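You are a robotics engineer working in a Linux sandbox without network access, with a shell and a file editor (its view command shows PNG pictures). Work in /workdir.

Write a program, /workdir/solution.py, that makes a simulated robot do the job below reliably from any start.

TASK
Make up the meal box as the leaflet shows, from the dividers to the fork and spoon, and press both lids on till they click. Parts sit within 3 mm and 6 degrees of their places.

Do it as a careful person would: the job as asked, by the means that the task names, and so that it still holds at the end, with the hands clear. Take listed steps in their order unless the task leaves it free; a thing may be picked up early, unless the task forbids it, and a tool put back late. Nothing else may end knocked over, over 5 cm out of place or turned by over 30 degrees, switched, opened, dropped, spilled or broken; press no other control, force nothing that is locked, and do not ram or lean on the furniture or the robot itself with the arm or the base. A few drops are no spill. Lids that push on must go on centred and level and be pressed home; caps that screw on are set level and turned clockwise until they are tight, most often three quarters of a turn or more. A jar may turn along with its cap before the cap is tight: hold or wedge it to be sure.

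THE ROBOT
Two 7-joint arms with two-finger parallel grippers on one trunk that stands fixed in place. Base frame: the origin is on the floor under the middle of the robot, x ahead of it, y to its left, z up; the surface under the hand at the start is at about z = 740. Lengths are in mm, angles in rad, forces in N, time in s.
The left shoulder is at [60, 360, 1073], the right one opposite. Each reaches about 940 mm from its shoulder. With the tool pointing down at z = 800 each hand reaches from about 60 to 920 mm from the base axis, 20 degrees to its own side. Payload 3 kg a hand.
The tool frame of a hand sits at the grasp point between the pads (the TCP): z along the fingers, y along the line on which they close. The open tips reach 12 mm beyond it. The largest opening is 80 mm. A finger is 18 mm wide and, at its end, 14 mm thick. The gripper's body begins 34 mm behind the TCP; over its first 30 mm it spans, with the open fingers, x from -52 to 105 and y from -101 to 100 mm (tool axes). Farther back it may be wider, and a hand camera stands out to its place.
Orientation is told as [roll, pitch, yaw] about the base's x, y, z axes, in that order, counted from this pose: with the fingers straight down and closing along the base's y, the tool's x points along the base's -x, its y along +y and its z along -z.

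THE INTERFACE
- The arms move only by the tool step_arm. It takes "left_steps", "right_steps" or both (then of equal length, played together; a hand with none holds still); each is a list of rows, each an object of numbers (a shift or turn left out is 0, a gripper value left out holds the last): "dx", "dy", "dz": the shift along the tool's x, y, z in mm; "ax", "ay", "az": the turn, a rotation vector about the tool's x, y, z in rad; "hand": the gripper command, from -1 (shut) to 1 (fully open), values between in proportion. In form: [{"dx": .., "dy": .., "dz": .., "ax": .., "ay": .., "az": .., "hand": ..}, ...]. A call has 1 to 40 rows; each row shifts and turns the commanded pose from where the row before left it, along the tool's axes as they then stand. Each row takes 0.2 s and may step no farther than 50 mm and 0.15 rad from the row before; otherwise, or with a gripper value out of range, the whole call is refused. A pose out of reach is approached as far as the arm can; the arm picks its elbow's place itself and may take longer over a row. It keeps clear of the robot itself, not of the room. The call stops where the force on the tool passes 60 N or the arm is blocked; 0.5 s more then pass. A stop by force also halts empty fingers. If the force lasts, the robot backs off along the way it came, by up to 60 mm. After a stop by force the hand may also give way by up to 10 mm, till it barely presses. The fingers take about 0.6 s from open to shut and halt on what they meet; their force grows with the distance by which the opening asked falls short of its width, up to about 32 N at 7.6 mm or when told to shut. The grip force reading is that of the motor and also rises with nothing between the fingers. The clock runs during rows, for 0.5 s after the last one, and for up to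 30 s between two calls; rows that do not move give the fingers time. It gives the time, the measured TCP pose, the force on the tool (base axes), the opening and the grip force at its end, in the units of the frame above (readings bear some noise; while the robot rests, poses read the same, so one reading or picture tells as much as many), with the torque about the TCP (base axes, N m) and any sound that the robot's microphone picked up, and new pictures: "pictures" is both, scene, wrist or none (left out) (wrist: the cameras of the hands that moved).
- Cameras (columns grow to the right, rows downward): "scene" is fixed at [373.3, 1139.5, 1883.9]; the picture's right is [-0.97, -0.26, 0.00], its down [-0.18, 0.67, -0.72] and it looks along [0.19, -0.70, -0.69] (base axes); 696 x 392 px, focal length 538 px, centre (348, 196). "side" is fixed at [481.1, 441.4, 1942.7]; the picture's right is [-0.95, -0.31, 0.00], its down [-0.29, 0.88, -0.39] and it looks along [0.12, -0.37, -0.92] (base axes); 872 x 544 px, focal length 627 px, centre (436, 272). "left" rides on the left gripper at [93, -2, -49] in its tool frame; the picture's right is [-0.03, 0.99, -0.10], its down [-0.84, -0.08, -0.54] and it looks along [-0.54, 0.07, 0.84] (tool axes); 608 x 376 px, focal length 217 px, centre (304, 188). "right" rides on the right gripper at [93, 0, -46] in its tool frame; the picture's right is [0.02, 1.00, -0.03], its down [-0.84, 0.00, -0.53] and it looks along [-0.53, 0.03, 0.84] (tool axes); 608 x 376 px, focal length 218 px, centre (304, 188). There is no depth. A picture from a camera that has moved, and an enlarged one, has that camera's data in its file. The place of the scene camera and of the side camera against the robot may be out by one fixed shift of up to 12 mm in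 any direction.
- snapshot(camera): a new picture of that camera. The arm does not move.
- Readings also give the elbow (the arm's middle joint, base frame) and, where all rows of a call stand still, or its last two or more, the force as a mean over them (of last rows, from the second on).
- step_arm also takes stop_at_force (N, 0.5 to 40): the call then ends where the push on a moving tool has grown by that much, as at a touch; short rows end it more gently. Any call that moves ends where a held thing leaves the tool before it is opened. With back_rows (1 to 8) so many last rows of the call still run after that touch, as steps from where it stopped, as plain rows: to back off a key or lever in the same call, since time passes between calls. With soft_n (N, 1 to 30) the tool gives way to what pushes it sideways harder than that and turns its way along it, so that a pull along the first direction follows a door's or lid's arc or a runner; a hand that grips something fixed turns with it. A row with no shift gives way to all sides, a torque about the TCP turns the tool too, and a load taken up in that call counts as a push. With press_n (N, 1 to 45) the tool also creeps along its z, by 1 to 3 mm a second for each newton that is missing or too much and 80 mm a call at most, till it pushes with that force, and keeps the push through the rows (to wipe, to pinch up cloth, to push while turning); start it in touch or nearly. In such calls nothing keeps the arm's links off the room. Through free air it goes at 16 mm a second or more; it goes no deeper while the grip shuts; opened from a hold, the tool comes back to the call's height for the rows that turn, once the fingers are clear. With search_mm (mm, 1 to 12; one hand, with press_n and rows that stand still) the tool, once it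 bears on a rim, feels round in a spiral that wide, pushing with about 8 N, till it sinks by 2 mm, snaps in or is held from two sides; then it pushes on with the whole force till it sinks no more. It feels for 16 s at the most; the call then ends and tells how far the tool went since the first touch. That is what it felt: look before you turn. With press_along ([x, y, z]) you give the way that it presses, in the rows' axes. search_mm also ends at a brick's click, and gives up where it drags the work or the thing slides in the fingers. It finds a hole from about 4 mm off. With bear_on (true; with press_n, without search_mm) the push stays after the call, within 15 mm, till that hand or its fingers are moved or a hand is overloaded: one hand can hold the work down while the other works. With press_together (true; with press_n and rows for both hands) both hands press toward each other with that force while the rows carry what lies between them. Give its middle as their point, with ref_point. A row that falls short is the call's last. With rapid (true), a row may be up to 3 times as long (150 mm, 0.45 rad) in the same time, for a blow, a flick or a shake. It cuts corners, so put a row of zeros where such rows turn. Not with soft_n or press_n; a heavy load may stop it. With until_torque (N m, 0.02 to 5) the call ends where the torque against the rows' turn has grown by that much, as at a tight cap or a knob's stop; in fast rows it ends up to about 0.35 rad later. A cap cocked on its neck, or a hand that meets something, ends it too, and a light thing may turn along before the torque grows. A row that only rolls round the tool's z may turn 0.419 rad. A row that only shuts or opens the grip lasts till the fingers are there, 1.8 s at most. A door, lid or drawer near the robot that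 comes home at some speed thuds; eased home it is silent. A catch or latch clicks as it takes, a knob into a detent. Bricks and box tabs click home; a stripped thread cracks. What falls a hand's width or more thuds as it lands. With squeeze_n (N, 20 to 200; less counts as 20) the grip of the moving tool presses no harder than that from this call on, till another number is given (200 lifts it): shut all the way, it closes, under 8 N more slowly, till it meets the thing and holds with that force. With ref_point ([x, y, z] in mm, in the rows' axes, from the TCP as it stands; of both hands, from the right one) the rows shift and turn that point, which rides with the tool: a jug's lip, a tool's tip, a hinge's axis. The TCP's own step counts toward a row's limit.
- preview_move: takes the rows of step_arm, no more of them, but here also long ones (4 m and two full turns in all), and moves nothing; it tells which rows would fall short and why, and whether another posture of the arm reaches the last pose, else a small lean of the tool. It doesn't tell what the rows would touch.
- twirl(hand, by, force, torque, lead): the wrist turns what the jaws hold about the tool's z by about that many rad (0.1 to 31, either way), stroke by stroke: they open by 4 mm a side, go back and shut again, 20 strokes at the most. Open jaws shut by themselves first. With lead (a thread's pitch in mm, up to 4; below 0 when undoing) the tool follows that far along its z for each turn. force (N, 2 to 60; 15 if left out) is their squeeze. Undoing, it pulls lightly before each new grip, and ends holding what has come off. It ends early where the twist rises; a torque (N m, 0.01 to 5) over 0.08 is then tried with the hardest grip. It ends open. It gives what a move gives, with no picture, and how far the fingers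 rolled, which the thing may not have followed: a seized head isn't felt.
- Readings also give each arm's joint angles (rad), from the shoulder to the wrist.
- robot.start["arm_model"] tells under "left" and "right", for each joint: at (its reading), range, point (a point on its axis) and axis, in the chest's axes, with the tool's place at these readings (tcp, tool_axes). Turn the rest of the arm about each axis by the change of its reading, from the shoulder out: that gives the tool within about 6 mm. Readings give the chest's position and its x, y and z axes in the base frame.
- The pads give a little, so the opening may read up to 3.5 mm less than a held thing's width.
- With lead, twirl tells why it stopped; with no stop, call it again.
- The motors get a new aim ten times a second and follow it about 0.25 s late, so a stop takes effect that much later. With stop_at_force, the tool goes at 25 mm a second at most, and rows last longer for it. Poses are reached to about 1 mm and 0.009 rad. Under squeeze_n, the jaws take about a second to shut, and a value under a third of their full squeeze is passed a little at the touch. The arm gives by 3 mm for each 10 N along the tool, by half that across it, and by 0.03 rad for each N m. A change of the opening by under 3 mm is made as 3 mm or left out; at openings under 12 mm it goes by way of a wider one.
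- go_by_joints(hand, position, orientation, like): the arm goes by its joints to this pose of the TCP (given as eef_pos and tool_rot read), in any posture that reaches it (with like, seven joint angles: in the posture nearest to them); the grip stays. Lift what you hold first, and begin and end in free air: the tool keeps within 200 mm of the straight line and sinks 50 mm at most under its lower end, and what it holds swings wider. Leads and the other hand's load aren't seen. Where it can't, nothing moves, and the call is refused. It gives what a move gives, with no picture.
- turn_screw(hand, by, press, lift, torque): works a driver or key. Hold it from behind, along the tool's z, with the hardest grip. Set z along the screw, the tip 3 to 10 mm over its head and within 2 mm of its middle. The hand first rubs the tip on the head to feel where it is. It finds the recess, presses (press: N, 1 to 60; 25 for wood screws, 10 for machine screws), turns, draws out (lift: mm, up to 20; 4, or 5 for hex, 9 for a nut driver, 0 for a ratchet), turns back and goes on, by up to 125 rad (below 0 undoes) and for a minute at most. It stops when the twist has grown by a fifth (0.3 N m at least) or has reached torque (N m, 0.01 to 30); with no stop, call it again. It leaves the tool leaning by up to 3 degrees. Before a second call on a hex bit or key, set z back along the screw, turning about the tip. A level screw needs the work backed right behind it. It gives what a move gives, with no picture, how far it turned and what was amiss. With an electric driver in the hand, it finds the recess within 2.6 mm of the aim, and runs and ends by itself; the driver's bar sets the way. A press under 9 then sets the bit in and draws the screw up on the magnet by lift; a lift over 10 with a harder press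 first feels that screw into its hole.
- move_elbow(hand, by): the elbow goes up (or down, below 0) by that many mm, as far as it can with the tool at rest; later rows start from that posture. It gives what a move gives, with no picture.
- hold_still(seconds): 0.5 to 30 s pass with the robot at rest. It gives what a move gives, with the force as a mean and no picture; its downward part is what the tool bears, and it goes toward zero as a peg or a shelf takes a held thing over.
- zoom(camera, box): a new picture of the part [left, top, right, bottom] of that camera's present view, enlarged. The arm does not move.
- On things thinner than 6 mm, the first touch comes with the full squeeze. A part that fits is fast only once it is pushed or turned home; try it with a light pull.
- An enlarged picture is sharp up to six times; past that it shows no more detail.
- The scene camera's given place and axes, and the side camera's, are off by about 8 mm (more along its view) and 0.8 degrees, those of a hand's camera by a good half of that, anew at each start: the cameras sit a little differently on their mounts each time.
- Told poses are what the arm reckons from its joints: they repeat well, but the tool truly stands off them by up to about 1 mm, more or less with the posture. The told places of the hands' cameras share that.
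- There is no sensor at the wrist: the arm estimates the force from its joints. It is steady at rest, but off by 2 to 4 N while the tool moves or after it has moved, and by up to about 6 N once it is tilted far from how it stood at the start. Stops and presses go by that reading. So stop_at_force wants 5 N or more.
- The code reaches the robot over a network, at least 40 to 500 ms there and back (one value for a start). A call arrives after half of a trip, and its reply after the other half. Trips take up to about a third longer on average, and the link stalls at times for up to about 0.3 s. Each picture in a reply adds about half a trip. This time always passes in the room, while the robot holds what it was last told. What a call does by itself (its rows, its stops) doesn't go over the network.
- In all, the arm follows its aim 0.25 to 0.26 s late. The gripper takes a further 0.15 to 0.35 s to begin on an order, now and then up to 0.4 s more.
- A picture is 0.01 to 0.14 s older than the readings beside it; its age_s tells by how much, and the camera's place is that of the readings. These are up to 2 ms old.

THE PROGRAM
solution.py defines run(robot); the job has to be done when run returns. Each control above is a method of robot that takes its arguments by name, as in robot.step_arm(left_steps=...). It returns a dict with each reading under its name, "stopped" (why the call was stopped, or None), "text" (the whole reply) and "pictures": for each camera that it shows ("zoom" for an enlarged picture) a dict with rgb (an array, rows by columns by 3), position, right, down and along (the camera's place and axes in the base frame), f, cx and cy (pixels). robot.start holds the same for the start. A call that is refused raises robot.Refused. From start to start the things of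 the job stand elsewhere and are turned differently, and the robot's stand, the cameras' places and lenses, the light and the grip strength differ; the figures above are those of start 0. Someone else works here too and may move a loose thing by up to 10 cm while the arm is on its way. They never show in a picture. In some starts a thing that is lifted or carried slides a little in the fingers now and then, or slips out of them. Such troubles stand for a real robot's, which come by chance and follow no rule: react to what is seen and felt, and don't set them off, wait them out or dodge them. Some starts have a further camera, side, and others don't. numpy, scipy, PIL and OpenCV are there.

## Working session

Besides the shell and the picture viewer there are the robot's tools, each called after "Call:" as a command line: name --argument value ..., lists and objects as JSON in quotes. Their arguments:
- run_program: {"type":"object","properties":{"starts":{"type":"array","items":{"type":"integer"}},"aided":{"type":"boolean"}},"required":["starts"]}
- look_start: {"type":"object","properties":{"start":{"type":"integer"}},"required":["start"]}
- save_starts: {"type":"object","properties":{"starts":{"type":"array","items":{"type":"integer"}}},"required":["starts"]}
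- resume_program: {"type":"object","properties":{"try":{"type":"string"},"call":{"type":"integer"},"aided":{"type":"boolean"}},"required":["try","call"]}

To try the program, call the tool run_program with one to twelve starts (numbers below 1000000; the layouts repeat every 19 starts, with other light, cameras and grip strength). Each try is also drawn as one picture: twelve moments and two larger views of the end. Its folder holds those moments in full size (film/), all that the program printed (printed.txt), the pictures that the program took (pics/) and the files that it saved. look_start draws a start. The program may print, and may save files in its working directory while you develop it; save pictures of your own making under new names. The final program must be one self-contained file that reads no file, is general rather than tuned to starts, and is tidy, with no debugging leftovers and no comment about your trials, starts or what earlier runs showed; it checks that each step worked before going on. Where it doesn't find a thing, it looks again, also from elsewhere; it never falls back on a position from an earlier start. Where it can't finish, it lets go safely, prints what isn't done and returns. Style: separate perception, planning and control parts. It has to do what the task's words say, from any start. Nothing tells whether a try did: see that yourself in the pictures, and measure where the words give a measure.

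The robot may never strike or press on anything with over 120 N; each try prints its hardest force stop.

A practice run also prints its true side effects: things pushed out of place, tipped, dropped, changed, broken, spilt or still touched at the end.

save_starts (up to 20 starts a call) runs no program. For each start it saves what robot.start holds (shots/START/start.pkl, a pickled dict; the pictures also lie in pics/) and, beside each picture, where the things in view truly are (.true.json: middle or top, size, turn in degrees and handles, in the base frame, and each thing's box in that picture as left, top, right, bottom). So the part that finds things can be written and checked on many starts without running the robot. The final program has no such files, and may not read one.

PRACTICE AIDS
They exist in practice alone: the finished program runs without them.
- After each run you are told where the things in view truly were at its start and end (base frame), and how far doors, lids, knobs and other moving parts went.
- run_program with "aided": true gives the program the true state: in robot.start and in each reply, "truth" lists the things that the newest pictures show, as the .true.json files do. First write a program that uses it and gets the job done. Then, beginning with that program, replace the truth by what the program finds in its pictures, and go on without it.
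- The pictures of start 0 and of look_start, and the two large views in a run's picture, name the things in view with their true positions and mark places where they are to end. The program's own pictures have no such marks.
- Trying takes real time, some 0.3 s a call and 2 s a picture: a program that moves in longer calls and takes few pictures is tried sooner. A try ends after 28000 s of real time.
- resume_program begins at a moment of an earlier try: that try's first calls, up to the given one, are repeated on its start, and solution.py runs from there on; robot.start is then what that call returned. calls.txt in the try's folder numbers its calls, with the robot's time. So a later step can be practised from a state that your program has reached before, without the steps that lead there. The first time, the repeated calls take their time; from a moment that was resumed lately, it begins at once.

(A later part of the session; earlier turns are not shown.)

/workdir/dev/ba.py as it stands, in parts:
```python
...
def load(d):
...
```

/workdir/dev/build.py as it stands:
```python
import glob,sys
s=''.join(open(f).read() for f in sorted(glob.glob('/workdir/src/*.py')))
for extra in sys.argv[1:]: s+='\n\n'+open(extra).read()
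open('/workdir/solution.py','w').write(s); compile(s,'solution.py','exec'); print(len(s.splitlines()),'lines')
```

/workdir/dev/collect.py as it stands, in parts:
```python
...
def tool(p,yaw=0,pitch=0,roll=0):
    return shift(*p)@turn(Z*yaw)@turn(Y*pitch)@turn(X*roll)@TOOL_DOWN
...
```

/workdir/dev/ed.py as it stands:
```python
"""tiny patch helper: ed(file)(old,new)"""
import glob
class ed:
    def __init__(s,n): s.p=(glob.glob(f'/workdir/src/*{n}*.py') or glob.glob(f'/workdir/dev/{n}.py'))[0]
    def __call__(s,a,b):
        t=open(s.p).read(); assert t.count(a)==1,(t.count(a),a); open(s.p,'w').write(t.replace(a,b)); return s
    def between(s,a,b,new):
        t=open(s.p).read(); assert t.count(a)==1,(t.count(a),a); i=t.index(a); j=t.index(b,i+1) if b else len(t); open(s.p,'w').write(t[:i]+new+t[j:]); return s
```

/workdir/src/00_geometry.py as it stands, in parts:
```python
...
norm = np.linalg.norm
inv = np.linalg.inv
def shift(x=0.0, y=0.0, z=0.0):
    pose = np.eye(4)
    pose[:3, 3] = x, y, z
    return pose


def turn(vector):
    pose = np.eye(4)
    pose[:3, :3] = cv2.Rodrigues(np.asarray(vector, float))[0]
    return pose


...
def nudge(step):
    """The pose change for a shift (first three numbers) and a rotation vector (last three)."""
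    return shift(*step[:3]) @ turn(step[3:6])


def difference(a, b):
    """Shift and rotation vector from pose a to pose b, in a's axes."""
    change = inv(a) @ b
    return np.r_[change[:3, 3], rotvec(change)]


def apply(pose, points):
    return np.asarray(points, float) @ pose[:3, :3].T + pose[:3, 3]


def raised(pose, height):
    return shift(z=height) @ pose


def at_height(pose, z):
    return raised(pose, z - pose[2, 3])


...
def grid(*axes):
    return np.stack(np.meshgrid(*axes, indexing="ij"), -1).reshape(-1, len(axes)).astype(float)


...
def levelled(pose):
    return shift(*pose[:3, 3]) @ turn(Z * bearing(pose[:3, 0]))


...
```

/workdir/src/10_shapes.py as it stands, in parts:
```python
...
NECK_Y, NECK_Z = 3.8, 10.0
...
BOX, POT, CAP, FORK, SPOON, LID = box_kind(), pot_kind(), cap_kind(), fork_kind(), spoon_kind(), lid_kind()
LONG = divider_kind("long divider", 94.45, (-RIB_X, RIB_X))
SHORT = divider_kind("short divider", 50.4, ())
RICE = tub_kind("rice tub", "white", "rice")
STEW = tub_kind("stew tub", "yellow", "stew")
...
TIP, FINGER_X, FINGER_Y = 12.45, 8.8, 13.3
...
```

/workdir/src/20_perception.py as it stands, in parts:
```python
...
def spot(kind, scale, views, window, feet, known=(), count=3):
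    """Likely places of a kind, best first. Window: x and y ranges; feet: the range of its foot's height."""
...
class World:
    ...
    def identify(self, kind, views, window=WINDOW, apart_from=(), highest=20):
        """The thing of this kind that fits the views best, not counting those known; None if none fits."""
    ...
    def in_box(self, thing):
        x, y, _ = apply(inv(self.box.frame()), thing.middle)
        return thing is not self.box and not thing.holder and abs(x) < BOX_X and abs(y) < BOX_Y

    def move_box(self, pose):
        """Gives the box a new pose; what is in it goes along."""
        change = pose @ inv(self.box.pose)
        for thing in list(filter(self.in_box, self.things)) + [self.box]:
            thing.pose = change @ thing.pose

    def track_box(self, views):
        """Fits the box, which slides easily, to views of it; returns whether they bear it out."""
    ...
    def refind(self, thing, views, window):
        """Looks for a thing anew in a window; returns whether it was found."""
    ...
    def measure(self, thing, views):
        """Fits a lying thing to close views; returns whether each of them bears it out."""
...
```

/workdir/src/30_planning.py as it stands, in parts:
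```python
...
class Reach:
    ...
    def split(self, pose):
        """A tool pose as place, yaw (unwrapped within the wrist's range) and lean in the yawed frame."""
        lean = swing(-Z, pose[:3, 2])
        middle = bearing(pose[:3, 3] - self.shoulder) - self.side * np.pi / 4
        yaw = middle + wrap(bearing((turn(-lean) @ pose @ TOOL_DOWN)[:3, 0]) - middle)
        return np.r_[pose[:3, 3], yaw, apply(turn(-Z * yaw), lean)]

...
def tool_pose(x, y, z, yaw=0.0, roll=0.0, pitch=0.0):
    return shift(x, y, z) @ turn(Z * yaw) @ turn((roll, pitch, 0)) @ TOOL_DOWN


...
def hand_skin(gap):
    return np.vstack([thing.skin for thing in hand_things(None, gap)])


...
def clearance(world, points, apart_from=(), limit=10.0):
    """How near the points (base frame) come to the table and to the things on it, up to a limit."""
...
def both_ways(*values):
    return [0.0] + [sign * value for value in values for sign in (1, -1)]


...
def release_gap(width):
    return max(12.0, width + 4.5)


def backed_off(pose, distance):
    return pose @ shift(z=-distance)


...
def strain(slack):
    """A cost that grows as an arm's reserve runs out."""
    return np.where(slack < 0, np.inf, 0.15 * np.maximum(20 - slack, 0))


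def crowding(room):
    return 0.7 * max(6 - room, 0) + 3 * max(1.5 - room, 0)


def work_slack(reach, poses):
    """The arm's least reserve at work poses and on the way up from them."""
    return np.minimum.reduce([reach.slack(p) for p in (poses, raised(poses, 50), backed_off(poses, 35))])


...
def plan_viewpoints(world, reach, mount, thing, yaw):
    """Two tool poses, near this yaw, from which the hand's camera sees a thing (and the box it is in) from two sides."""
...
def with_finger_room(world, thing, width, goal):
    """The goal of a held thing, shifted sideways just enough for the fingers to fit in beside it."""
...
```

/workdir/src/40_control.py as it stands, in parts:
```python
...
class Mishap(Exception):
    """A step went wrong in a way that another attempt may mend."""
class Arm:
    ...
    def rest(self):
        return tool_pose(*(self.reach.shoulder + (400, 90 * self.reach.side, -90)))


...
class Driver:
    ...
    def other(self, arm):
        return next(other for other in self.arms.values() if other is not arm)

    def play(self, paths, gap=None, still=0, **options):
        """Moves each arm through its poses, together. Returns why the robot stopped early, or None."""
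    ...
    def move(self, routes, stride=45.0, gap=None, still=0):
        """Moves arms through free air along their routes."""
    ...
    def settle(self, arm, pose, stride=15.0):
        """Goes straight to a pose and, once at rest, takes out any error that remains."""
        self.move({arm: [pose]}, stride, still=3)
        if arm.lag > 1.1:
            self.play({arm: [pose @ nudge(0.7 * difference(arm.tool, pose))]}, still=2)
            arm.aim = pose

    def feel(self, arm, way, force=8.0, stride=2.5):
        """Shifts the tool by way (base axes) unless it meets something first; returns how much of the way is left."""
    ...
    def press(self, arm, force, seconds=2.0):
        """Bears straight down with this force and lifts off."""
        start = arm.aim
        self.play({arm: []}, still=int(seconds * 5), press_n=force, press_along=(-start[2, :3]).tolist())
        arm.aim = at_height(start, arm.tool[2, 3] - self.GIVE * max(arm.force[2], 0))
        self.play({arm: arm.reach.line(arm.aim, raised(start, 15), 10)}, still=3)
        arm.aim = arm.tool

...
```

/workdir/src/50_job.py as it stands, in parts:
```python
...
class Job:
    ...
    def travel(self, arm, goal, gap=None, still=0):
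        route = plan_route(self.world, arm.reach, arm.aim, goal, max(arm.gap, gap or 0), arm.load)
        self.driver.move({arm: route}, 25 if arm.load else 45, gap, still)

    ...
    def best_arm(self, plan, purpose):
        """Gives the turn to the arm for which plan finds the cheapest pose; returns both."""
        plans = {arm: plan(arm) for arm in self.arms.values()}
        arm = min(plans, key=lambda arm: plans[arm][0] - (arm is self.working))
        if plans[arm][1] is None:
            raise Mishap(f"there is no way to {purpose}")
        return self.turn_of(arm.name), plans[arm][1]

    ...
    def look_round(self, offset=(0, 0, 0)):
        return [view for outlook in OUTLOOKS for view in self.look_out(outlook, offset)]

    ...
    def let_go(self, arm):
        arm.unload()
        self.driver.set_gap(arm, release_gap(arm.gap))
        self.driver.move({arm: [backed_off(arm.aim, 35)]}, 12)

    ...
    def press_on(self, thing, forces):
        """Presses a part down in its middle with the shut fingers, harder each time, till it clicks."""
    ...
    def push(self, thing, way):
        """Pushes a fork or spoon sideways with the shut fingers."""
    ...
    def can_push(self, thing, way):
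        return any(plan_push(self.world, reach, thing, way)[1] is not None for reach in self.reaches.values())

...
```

```bash
cd /workdir/dev
python3 - <<'E'
from ed import ed
e=ed('shapes')
e("grid((-9, 9), (0, 13.6), (-5, TIP))","grid((-9, 9), (0, 14.2), (-5, TIP))")
e("grid((-9, 9), (0, 13.6), [-5])","grid((-9, 9), (0, 14.2), [-5])")
e("12.45, 8.8, 13.3","12.45, 9.0, 13.8")
e=ed('perception')
e("return 10, 10, 0.1, 1e-4, 1e-4, 0.2","return 10, 10, 1e-3, 1e-6, 1e-6, 0.2")
e("(20, 20, 20, 1e-4, 1e-4, 0.3)}, views, [],","(20, 20, 20, 1e-6, 1e-6, 0.3)}, views, [],")
e("(20, 20, 20, 1e-4, 1e-4, 0.3)}","(20, 20, 20, 1e-6, 1e-6, 0.3)}")
e.between("    def refind(","    def measure(",'''    def refind(self, thing, views, window):
        """Looks for a thing anew in a window; returns whether it was found."""
        if thing is self.box:
            return self.refind_box(views, window)
        found = self.identify(thing.kind, views, window, [other for other in self.things if other.lost], highest=50)
        if found:
            thing.pose = found.pose
        return bool(found)

    def refind_box(self, views, window):
        """Looks for the box anew, by its own look or by that of a part in it."""
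        before, contents = self.box.pose, list(filter(self.in_box, self.things))
        guesses = [[guess.pose @ turn(Z * quarter * np.pi / 2) for quarter in range(4)]
                   for _, guess in spot(BOX, self.scale, views, window, (self.table, self.table), count=1)]
        for part in (part for part in contents if part.kind in (LONG, RICE, STEW)):
            found = self.identify(part.kind, views, window, contents + [self.box])
            if found:
                guesses.append([found.pose @ turn(Z * angle) @ inv(part.pose) @ before for angle in (0, np.pi)])
        for turns in guesses:
            self.move_box(at_height(levelled(max(turns, key=lambda pose: pose[:3, 0] @ before[:3, 0])), self.table), contents)
            if self.track_box(views):
                return True
        self.move_box(before, contents)
        return False

''')
e('''    def move_box(self, pose):''','''    def move_box(self, pose, contents=None):''')
e("for thing in list(filter(self.in_box, self.things)) + [self.box]:","for thing in [*(filter(self.in_box, self.things) if contents is None else contents), self.box]:")
e('''            if thing.kind.outlines and not thing.holder and norm(thing.middle - target.middle) < 130 + thing.radius:
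''','''            loose = thing.kind.outlines and not thing.holder and not self.in_box(thing)
            if loose and norm(thing.middle - target.middle) < 130 + thing.radius:
''')
e("The lying things round a target","The loose things round a target")
e=ed('planning')
e("not thing.holder and not thing.lost and thing","not thing.holder and thing")
e("    low = points[points[:, 2] < world.table + 100]","    low = points[points[:, 2] < world.table + 95 + limit]")
e("hand_skin(round(width)))\n    walls","hand_skin(round(release_gap(width))))\n    walls")
e("min(0.2, clearance(world, apply(pose, skin), others))","min(-0.5, clearance(world, apply(pose, skin), others))")
e('''    """Tool poses from start to goal that keep hand and load clear of the things, as low and direct as may be."""
    skin = hand_skin(round(gap))[::3]
    if load:
        skin = np.vstack([skin, load.skin])
    wanted = min([10.0] + [clearance(world, apply(pose, skin)) - 0.5 for pose in (start, goal)])
''','''    """Tool poses from start to goal that keep hand and load clear of the things, as low and direct as may be."""
    skin = hand_skin(round(gap))[::3]
    if load:
        skin = np.vstack([skin, load.skin, load.skin - SAG * start[2, :3]])
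    wanted = min([10.0] + [clearance(world, apply(pose, skin)) - 0.5 for pose in (start, goal)])
''')
e('''def plan_route(''','''SAG = 16.0      # how far a load may slide down in the fingers unnoticed


def plan_route(''')
e.between("def plan_push",None,'''def plan_push(world, reach, thing, way):
    """Cost and tool pose for having a fingertip touch the neck of a fork or spoon, to push it along way."""
    best_cost, best = np.inf, None
    side = -np.sign(way @ thing.pose[:3, 1])
    faces = [(0, 1, FINGER_X), (0, 0, FINGER_Y)] + [(gap, 0, offset) for gap in (42, 56)
                                                    for offset in (-gap / 2, gap / 2 + FINGER_Y)]
    for (gap, quarter, offset), half, pitch in itertools.product(faces, (0, np.pi), both_ways(0.15, 0.3)):
        if quarter and pitch:
            continue
        tips = tool_pose(4 * thing.scale, side * (NECK_Y * thing.scale + offset), 3 + 7 * abs(pitch),
                         half + quarter * np.pi / 2, pitch=pitch)
        pose = levelled(thing.pose) @ backed_off(tips, TIP)
        skin = apply(pose, hand_skin(gap))
        room = min(clearance(world, skin + move, [thing]) for move in (way, -RUN_UP * way / norm(way)))
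        cost = strain(work_slack(reach, pose)) + crowding(room) + 10 * abs(pitch) + 0.2 * abs(reach.split(pose)[3])
        if room > 0.3 and cost + gap / 100 < best_cost:
            best_cost, best = cost + gap / 100, (pose, gap)
    return best_cost, best
''')
e('''def plan_push(world, reach, thing, way):
    """Cost and tool pose for''','''RUN_UP = 2.3    # how far from a thing a push on it begins


def plan_push(world, reach, thing, way):
    """Cost, and tool pose with finger gap, for''')
e=ed('control')
e.between("    def feel(","    def press(",'''    def feel(self, arm, pose, stride=2.5, force=8.0):
        """Creeps from where the tool truly is to a pose unless it meets something; returns how much of the way is left."""
        start, change = arm.aim, difference(arm.tool, pose)
        way, origin = (pose - arm.tool)[:3, 3], arm.tool[:3, 3]
        count = int(np.ceil(max(norm(way) / stride, norm(change[3:]) / 0.05, 1)))
        path = [start @ nudge(change * (k + 1) / count) for k in range(count)]
        stopped = self.play({arm: path}, still=1, stop_at_force=force)
        share = (arm.tool[:3, 3] - origin) @ way / max(way @ way, 1e-6)
        if stopped:
            arm.aim = start @ nudge(change * np.clip(share, 0, 1))
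        return norm(way) * (1 - share)

''')
e=ed('job')
e('''for arm in self.arms.values()}
        self.driver.move({arm: [at_height''','''for arm in self.arms.values() if not arm.load}
        self.driver.move({arm: [at_height''')
e('''        if not world.refind(thing, views, ((x - 150, x + 150), (y - 150, y + 150))):
            self.rest(arm)
            if not world.refind(thing, self.look_round(), world.WINDOW):
                raise Mishap(f"the {thing.kind.name} is nowhere to be seen")
        thing.lost = False
''','''        found = world.refind(thing, views, ((x - 180, x + 180), (y - 180, y + 180)))
        if not found:
            self.rest(arm)
            found = world.refind(thing, self.look_round(), world.WINDOW)
        thing.lost = False
        if not found:
            raise Mishap(f"the {thing.kind.name} is nowhere to be seen")
''')
e('''        poses = plan_viewpoints(self.world, arm.reach, arm.mount, thing, arm.reach.split(arm.aim)[3])''',
'''        poses = plan_viewpoints(self.world, arm.reach, arm.mount, thing, arm.reach.split(arm.aim)[3] + self.mishaps % 3 * 0.6)''')
e("self.driver.feel(arm, 30 * pick.pose[:3, 2]) > 3","self.driver.feel(arm, pick.pose) > 3")
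e("[raised(arm.aim, 25)]}, 6)","[raised(arm.aim, LIFT)]}, 7)")
e("raised(goal, 25) @ inv(box.pose)","raised(goal, LIFT) @ inv(box.pose)")
e("ROUNDS = 16\n","ROUNDS = 16\nLIFT = SAG + 12\n# Where, round its measured seat, a part is tried after it has failed to go in.\nRETRY_OFFSETS = ((0, 0), (0, 0), (1.3, 0), (-1.3, 0), (0, 1.3), (0, -1.3), (1.5, 1.5), (-1.5, -1.5), (1.5, -1.5), (-1.5, 1.5))\n")
e("highest + 10 - goal","highest + LIFT - 3 - goal")
e.between("            goal = base.pose @ on_base\n","    def press_on",'''            goal = base.pose @ on_base @ shift(*RETRY_OFFSETS[self.misses % len(RETRY_OFFSETS)])
            if thing.kind in (FORK, SPOON):
                goal = with_finger_room(world, thing, arm.gap, goal)
            seated = goal @ inv(thing.pose)
            self.driver.move({arm: [raised(seated, hover)]}, 15, still=2)
            if norm(difference(held, thing.pose) * (1, 1, 1, 50, 50, 50)) > 8:
                continue
            if self.lower(arm, seated, (entry + 6, entry, 3, -1) if entry > 15 else (entry + 6, entry, -1)) < step.catch + 2.8 or self.clicked(thing):
                self.let_go(arm)
                self.misses = 0
                return
            self.misses += 1
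            self.driver.move({arm: [at_height(arm.aim, seated[2, 3] + hover)]}, 8, still=2)
        raise Mishap(f"the {thing.kind.name} does not go into its seat")

    def clicked(self, thing):
        return bool(self.steps[thing].catch and self.driver.clicks)

    def lower(self, arm, pose, heights):
        """Lowers the tool to a pose by way of these heights over it, till it bears; returns the height reached."""
        for height in heights:
            if self.driver.feel(arm, raised(pose, height), 5 if height == heights[0] else 1.8) > 1.5:
                break
        return arm.tool[2, 3] - pose[2, 3]

''')
e("self.driver.feel(arm, -Z * 16, stride=1.5)","self.driver.feel(arm, raised(pose, -6), 1.5)")
e('''        arm, pose = self.best_arm(lambda arm: plan_push(self.world, arm.reach, thing, way), f"push the {thing.kind.name}")
        start = shift(*(-2.5 * way / norm(way))) @ pose
        self.travel(arm, raised(start, 45), gap=0)
        self.driver.settle(arm, raised(start, 28))
        if self.driver.feel(arm, -Z * 28) > 3:''','''        arm, (pose, gap) = self.best_arm(lambda arm: plan_push(self.world, arm.reach, thing, way),
                                         f"push the {thing.kind.name}")
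        start = shift(*(-RUN_UP * way / norm(way))) @ pose
        self.travel(arm, raised(start, 50), gap)
        self.driver.settle(arm, raised(start, 40))
        if self.lower(arm, start, (27, 0)) > 3:''')
e("self.driver.feel(arm, Z * (self.world.table - 0.5 - apply(arm.aim, thing.skin)[:, 2].min()))","self.driver.feel(arm, raised(arm.tool, self.world.table - 0.5 - apply(arm.tool, thing.skin)[:, 2].min()))")
e("            self.travel(arm, raised(goal, LIFT) @ inv(box.pose))","            self.travel(arm, raised(goal, LIFT) @ inv(box.pose), still=3)")
e.between("        elif aside < 2 and z","        else:\n            self.pressed.discard",'''        elif thing.kind in (FORK, SPOON) and abs(x) < 2.4 and 1.3 < abs(y) < 14 and z < 3 and norm(turned) < 0.15 and self.can_push(thing, -y * goal[:3, 1]):
            self.push(thing, -y * goal[:3, 1])
        elif aside < 2.5 and z < 2.2 and norm(turned) < 0.085:
            return True
        elif thing.kind in (LONG, SHORT, POT) and aside < 2 and z < 5 and thing not in self.pressed:
            self.pressed.add(thing)
            self.press_on(thing, [15])
''')
e("        self.pressed = set()\n","        self.pressed = set()\n        self.misses = self.mishaps = 0\n")
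e("                shaken = True\n","                self.mishaps += 1\n                shaken = True\n")
e('''        """Brings both hands into free air."""
''','''        """Brings both hands into free air; what has slipped out of them is taken to have fallen straight down."""
        for thing in self.world.things:
            if thing.lost:
                thing.pose = at_height(thing.pose, min(thing.pose[2, 3], self.world.table + 35))
''')
E
cd .. && python3 dev/build.py dev/trace.py
```

```text
1976 lines
```

Call:
run_program --starts '[1,3,4,5,6,7]' --aided true

```text
start 1: the program ran to its end; ended at 589 s after 307 calls; force stops 0; side effects: the hand isn't clear of meal fork; picture: runs/013_start1/film.png
truly, at the start (base frame, mm): meal box middle [801.0, 61.0, 759.0], turned -118.0 degrees; long divider middle [868.0, 415.0, 766.0], turned 94.0 degrees; short divider middle [811.0, 358.0, 766.0], turned 94.0 degrees; short divider middle [745.0, 361.0, 766.0], turned 91.0 degrees; rice tub middle [682.0, 361.0, 775.0], turned 19.0 degrees; stew tub middle [636.0, 240.0, 771.0], turned -58.0 degrees; sauce pot middle [781.0, 462.0, 770.0], turned -149.0 degrees; takeaway fork middle [705.0, -254.0, 768.0], turned -78.0 degrees; takeaway spoon middle [639.0, -255.0, 768.0], turned 92.0 degrees; sauce pot lid middle [645.0, 480.0, 759.0], turned 133.0 degrees; meal box lid middle [873.0, -288.0, 782.0], turned -11.0 degrees; meal lid board middle [770.0, -249.0, 753.0], turned -80.0 degrees; divider board middle [724.0, 397.0, 753.0], turned -86.0 degrees
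truly, at the end (base frame, mm): meal box middle [724.0, 59.0, 759.0], turned -117.0 degrees; long divider middle [710.0, 66.0, 761.0], turned -117.0 degrees; short divider middle [743.0, 17.0, 761.0], turned 153.0 degrees; short divider middle [769.0, 69.0, 761.0], turned 153.0 degrees; rice tub middle [782.0, 99.0, 770.0], turned 63.0 degrees; stew tub middle [726.0, -11.0, 770.0], turned -117.0 degrees; sauce pot middle [756.0, 42.0, 765.0], turned -100.0 degrees; takeaway fork middle [687.0, 76.0, 754.0], turned -118.0 degrees; takeaway spoon middle [639.0, -255.0, 768.0], turned 92.0 degrees; sauce pot lid middle [756.0, 42.0, 783.0], turned 160.0 degrees; meal box lid middle [873.0, -288.0, 782.0], turned -11.0 degrees; divider board middle [723.0, 397.0, 753.0], turned -86.0 degrees; meal lid board middle [770.0, -249.0, 753.0], turned -80.0 degrees
 in g
 if name == 'lower': print(' lowered to', round(r, 1), difference(a[1], a[0].tool @ a[0].load.pose) * [1,1,1,57,57,57])
 ^^^^^^^^^^^^^^
AttributeError: 'NoneType' object has no attribute 'pose'

END t 588.5 calls 307 views 103 cpu 46

start 3: the program ran to its end; ended at 579 s after 309 calls; force stops 0; side effects: the hand isn't clear of meal fork; picture: runs/013_start3/film.png
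truly, at the start (base frame, mm): meal box middle [782.0, 246.0, 757.0], turned 80.0 degrees; long divider middle [609.0, 473.0, 764.0], turned -97.0 degrees; short divider middle [691.0, 486.0, 764.0], turned 88.0 degrees; short divider middle [659.0, 481.0, 764.0], turned 97.0 degrees; rice tub middle [706.0, 618.0, 773.0], turned -28.0 degrees; stew tub middle [507.0, 405.0, 773.0], turned -156.0 degrees; sauce pot middle [603.0, 610.0, 768.0], turned -165.0 degrees; takeaway fork middle [723.0, -111.0, 767.0], turned -104.0 degrees; takeaway spoon middle [659.0, -13.0, 760.0], turned -96.0 degrees; sauce pot lid middle [481.0, 605.0, 758.0], turned -83.0 degrees; meal box lid middle [861.0, -148.0, 781.0], turned -15.0 degrees; meal lid board middle [790.0, -103.0, 752.0], turned -94.0 degrees; divider board middle [618.0, 521.0, 751.0], turned -83.0 degrees
truly, at the end (base frame, mm): meal box middle [650.0, 196.0, 757.0], turned -80.0 degrees; long divider middle [634.0, 193.0, 759.0], turned 100.0 degrees; short divider middle [690.0, 173.0, 759.0], turned 10.0 degrees; short divider middle [681.0, 231.0, 759.0], turned -170.0 degrees; rice tub middle [674.0, 263.0, 768.0], turned -80.0 degrees; stew tub middle [694.0, 139.0, 768.0], turned -80.0 degrees; sauce pot middle [684.0, 202.0, 763.0], turned 126.0 degrees; takeaway fork middle [606.0, 188.0, 752.0], turned -82.0 degrees; takeaway spoon middle [659.0, -13.0, 760.0], turned -96.0 degrees; sauce pot lid middle [684.0, 202.0, 781.0], turned -132.0 degrees; meal box lid middle [861.0, -148.0, 781.0], turned -15.0 degrees; divider board middle [618.0, 521.0, 751.0], turned -83.0 degrees; meal lid board middle [790.0, -103.0, 752.0], turned -94.0 degrees
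Trying again: the sauce pot is not where it was.
 in g
 if name == 'lower': print(' lowered to', round(r, 1), difference(a[1], a[0].tool @ a[0].load.pose) * [1,1,1,57,57,57])
 ^^^^^^^^^^^^^^
AttributeError: 'NoneType' object has no attribute 'pose'

END t 579.0 calls 309 views 103 cpu 48

start 4: the program ran to its end; ended at 568 s after 320 calls; force stops 0; side effects: the hand isn't clear of meal base; picture: runs/013_start4/film.png
truly, at the start (base frame, mm): meal box middle [790.0, 76.0, 755.0], turned -121.0 degrees; long divider middle [863.0, 360.0, 752.0], turned 98.0 degrees; short divider middle [763.0, 389.0, 761.0], turned 113.0 degrees; short divider middle [725.0, 370.0, 761.0], turned 119.0 degrees; rice tub middle [561.0, 265.0, 769.0], turned -85.0 degrees; stew tub middle [565.0, 367.0, 769.0], turned 87.0 degrees; sauce pot middle [679.0, 483.0, 765.0], turned -92.0 degrees; takeaway fork middle [693.0, -247.0, 765.0], turned 95.0 degrees; takeaway spoon middle [638.0, -366.0, 757.0], turned 101.0 degrees; sauce pot lid middle [576.0, 445.0, 755.0], turned -43.0 degrees; meal box lid middle [871.0, -329.0, 774.0], turned -157.0 degrees; divider board middle [668.0, 388.0, 749.0], turned -71.0 degrees; meal lid board middle [763.0, -250.0, 750.0], turned -86.0 degrees
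truly, at the end (base frame, mm): meal box middle [724.0, 65.0, 755.0], turned -121.0 degrees; long divider middle [711.0, 73.0, 756.0], turned -121.0 degrees; short divider middle [738.0, 24.0, 756.0], turned 149.0 degrees; short divider middle [766.0, 70.0, 756.0], turned 148.0 degrees; rice tub middle [782.0, 98.0, 765.0], turned -122.0 degrees; stew tub middle [721.0, -2.0, 765.0], turned 58.0 degrees; sauce pot middle [751.0, 48.0, 760.0], turned -54.0 degrees; takeaway fork middle [691.0, 84.0, 750.0], turned -122.0 degrees; takeaway spoon middle [638.0, -366.0, 757.0], turned 101.0 degrees; sauce pot lid middle [751.0, 48.0, 776.0], turned -29.0 degrees; meal box lid middle [871.0, -330.0, 774.0], turned -157.0 degrees; divider board middle [668.0, 388.0, 749.0], turned -71.0 degrees; meal lid board middle [763.0, -250.0, 750.0], turned -86.0 degrees; meal box leaflet middle [1092.0, 228.0, 873.0], turned -103.0 degrees
Trying again: the left arm did not get through (stopped in row 4 (left hand): the held thing left the tool; the commanded pose is now the measured one).
Trying again: the sauce pot slipped out of the fingers.
 in g
 if name == 'lower': print(' lowered to', round(r, 1), difference(a[1], a[0].tool @ a[0].load.pose) * [1,1,1,57,57,57])
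 ^^^^^^^^^^^^^^
AttributeError: 'NoneType' object has no attribute 'pose'

END t 567.9 calls 320 views 105 cpu 43

start 5: the program ran to its end; ended at 305 s after 137 calls; force stops 0; side effects: none; picture: runs/013_start5/film.png
truly, at the start (base frame, mm): meal box middle [807.0, -132.0, 752.0], turned 144.0 degrees; long divider middle [915.0, 180.0, 758.0], turned 52.0 degrees; short divider middle [814.0, 94.0, 758.0], turned 83.0 degrees; short divider middle [752.0, 116.0, 758.0], turned 94.0 degrees; rice tub middle [618.0, 182.0, 768.0], turned 139.0 degrees; stew tub middle [630.0, 64.0, 768.0], turned -171.0 degrees; sauce pot middle [616.0, 277.0, 763.0], turned -87.0 degrees; takeaway fork middle [646.0, -435.0, 759.0], turned 84.0 degrees; takeaway spoon middle [563.0, -322.0, 744.0], turned 56.0 degrees; sauce pot lid middle [777.0, 323.0, 743.0], turned -179.0 degrees; meal box lid middle [793.0, -394.0, 774.0], turned -13.0 degrees; divider board middle [749.0, 155.0, 745.0], turned -98.0 degrees; meal lid board middle [715.0, -442.0, 745.0], turned -96.0 degrees
truly, at the end (base frame, mm): meal box middle [677.0, -112.0, 752.0], turned 94.0 degrees; long divider middle [928.0, 170.0, 748.0], turned 56.0 degrees; short divider middle [814.0, 94.0, 758.0], turned 83.0 degrees; short divider middle [752.0, 116.0, 758.0], turned 94.0 degrees; rice tub middle [618.0, 182.0, 768.0], turned 139.0 degrees; stew tub middle [630.0, 64.0, 768.0], turned -171.0 degrees; sauce pot middle [616.0, 277.0, 763.0], turned -87.0 degrees; takeaway fork middle [646.0, -435.0, 759.0], turned 84.0 degrees; takeaway spoon middle [563.0, -322.0, 744.0], turned 56.0 degrees; sauce pot lid middle [777.0, 323.0, 743.0], turned -179.0 degrees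; meal box lid middle [793.0, -394.0, 774.0], turned -13.0 degrees; divider board middle [749.0, 155.0, 745.0], turned -98.0 degrees; meal box leaflet middle [1110.0, -57.0, 869.0], turned -96.0 degrees; meal lid board middle [715.0, -442.0, 745.0], turned -96.0 degrees
Trying again: the fingers did not close on the long divider.
Trying again: the long divider is not where it was.
Trying again: there is no way to take the long divider.
Trying again: there is no way to take the long divider.
Trying again: there is no way to take the long divider.
Trying again: there is no way to take the long divider.
Trying again: there is no way to take the long divider.
Trying again: there is no way to take the long divider.
Trying again: there is no way to take the long divider.
Trying again: there is no way to take the long divider.
Trying again: there is no way to take the long divider.
Trying again: there is no way to take the long divider.
Trying again: there is no way to take the long divider.
Trying again: there is no way to take the long divider.
Trying again: there is no way to take the long divider.
Trying again: there is no way to take the long divider.
n, thing)
 ~~~~~~~~~~~~^^^^^^^^^^^^^^^^^^^^^
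 File "solution.py", line 1876, in persist
 raise Unfinished("repeated attempts did not succeed")
<run_path>.Unfinished: repeated attempts did not succeed

END t 304.5 calls 137 views 61 cpu 31

start 6: the program ran to its end; ended at 517 s after 301 calls; force stops 0; side effects: the hand isn't clear of meal fork; picture: runs/013_start6/film.png
truly, at the start (base frame, mm): meal box middle [831.0, 148.0, 752.0], turned 114.0 degrees; long divider middle [814.0, 536.0, 759.0], turned 49.0 degrees; short divider middle [771.0, 384.0, 759.0], turned 84.0 degrees; short divider middle [695.0, 391.0, 759.0], turned 88.0 degrees; rice tub middle [560.0, 340.0, 769.0], turned 12.0 degrees; stew tub middle [602.0, 443.0, 769.0], turned 98.0 degrees; sauce pot middle [621.0, 593.0, 759.0], turned -61.0 degrees; takeaway fork middle [689.0, -171.0, 760.0], turned -85.0 degrees; takeaway spoon middle [603.0, -171.0, 756.0], turned 89.0 degrees; sauce pot lid middle [579.0, 541.0, 752.0], turned 54.0 degrees; meal box lid middle [868.0, -225.0, 773.0], turned -119.0 degrees; divider board middle [687.0, 441.0, 745.0], turned -96.0 degrees; meal lid board middle [755.0, -157.0, 745.0], turned -82.0 degrees
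truly, at the end (base frame, mm): meal box middle [693.0, 92.0, 752.0], turned 15.0 degrees; long divider middle [697.0, 75.0, 754.0], turned 15.0 degrees; short divider middle [713.0, 137.0, 754.0], turned -75.0 degrees; short divider middle [653.0, 121.0, 754.0], turned -75.0 degrees; rice tub middle [620.0, 110.0, 764.0], turned 14.0 degrees; stew tub middle [748.0, 143.0, 764.0], turned 14.0 degrees; sauce pot middle [682.0, 127.0, 758.0], turned -64.0 degrees; takeaway fork middle [705.0, 46.0, 747.0], turned 12.0 degrees; takeaway spoon middle [603.0, -171.0, 756.0], turned 89.0 degrees; sauce pot lid middle [682.0, 127.0, 777.0], turned 66.0 degrees; meal box lid middle [868.0, -225.0, 773.0], turned -119.0 degrees; meal lid board middle [755.0, -157.0, 745.0], turned -82.0 degrees; divider board middle [688.0, 441.0, 745.0], turned -96.0 degrees; meal box leaflet middle [1130.0, 158.0, 869.0], turned -73.0 degrees
 in g
 if name == 'lower': print(' lowered to', round(r, 1), difference(a[1], a[0].tool @ a[0].load.pose) * [1,1,1,57,57,57])
 ^^^^^^^^^^^^^^
AttributeError: 'NoneType' object has no attribute 'pose'

END t 517.1 calls 301 views 99 cpu 44

start 7: the program ran to its end; ended at 512 s after 303 calls; force stops 0; side effects: the hand isn't clear of meal fork; picture: runs/013_start7/film.png
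truly, at the start (base frame, mm): meal box middle [782.0, -23.0, 755.0], turned 98.0 degrees; long divider middle [864.0, 280.0, 760.0], turned 6.0 degrees; short divider middle [793.0, 209.0, 761.0], turned 107.0 degrees; short divider middle [733.0, 183.0, 761.0], turned 104.0 degrees; rice tub middle [649.0, 117.0, 770.0], turned -78.0 degrees; stew tub middle [615.0, 199.0, 770.0], turned -70.0 degrees; sauce pot middle [778.0, 361.0, 766.0], turned 10.0 degrees; takeaway fork middle [653.0, -300.0, 765.0], turned 88.0 degrees; takeaway spoon middle [615.0, -394.0, 758.0], turned -81.0 degrees; sauce pot lid middle [554.0, 265.0, 755.0], turned -28.0 degrees; meal box lid middle [842.0, -297.0, 777.0], turned 91.0 degrees; divider board middle [705.0, 226.0, 749.0], turned -73.0 degrees; meal lid board middle [728.0, -299.0, 750.0], turned -83.0 degrees
truly, at the end (base frame, mm): meal box middle [722.0, -45.0, 755.0], turned 99.0 degrees; long divider middle [737.0, -43.0, 757.0], turned -81.0 degrees; short divider middle [684.0, -23.0, 757.0], turned -171.0 degrees; short divider middle [692.0, -78.0, 757.0], turned -171.0 degrees; rice tub middle [698.0, -109.0, 766.0], turned -82.0 degrees; stew tub middle [681.0, 8.0, 766.0], turned -81.0 degrees; sauce pot middle [688.0, -50.0, 761.0], turned -56.0 degrees; takeaway fork middle [762.0, -38.0, 750.0], turned 98.0 degrees; takeaway spoon middle [615.0, -394.0, 758.0], turned -81.0 degrees; sauce pot lid middle [688.0, -50.0, 777.0], turned -92.0 degrees; meal box lid middle [842.0, -297.0, 777.0], turned 91.0 degrees; divider board middle [705.0, 226.0, 749.0], turned -73.0 degrees; meal lid board middle [728.0, -299.0, 750.0], turned -83.0 degrees; meal box leaflet middle [1158.0, 61.0, 874.0], turned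 -82.0 degrees
 in g
 if name == 'lower': print(' lowered to', round(r, 1), difference(a[1], a[0].tool @ a[0].load.pose) * [1,1,1,57,57,57])
 ^^^^^^^^^^^^^^
AttributeError: 'NoneType' object has no attribute 'pose'

END t 512.3 calls 303 views 99 cpu 44
```

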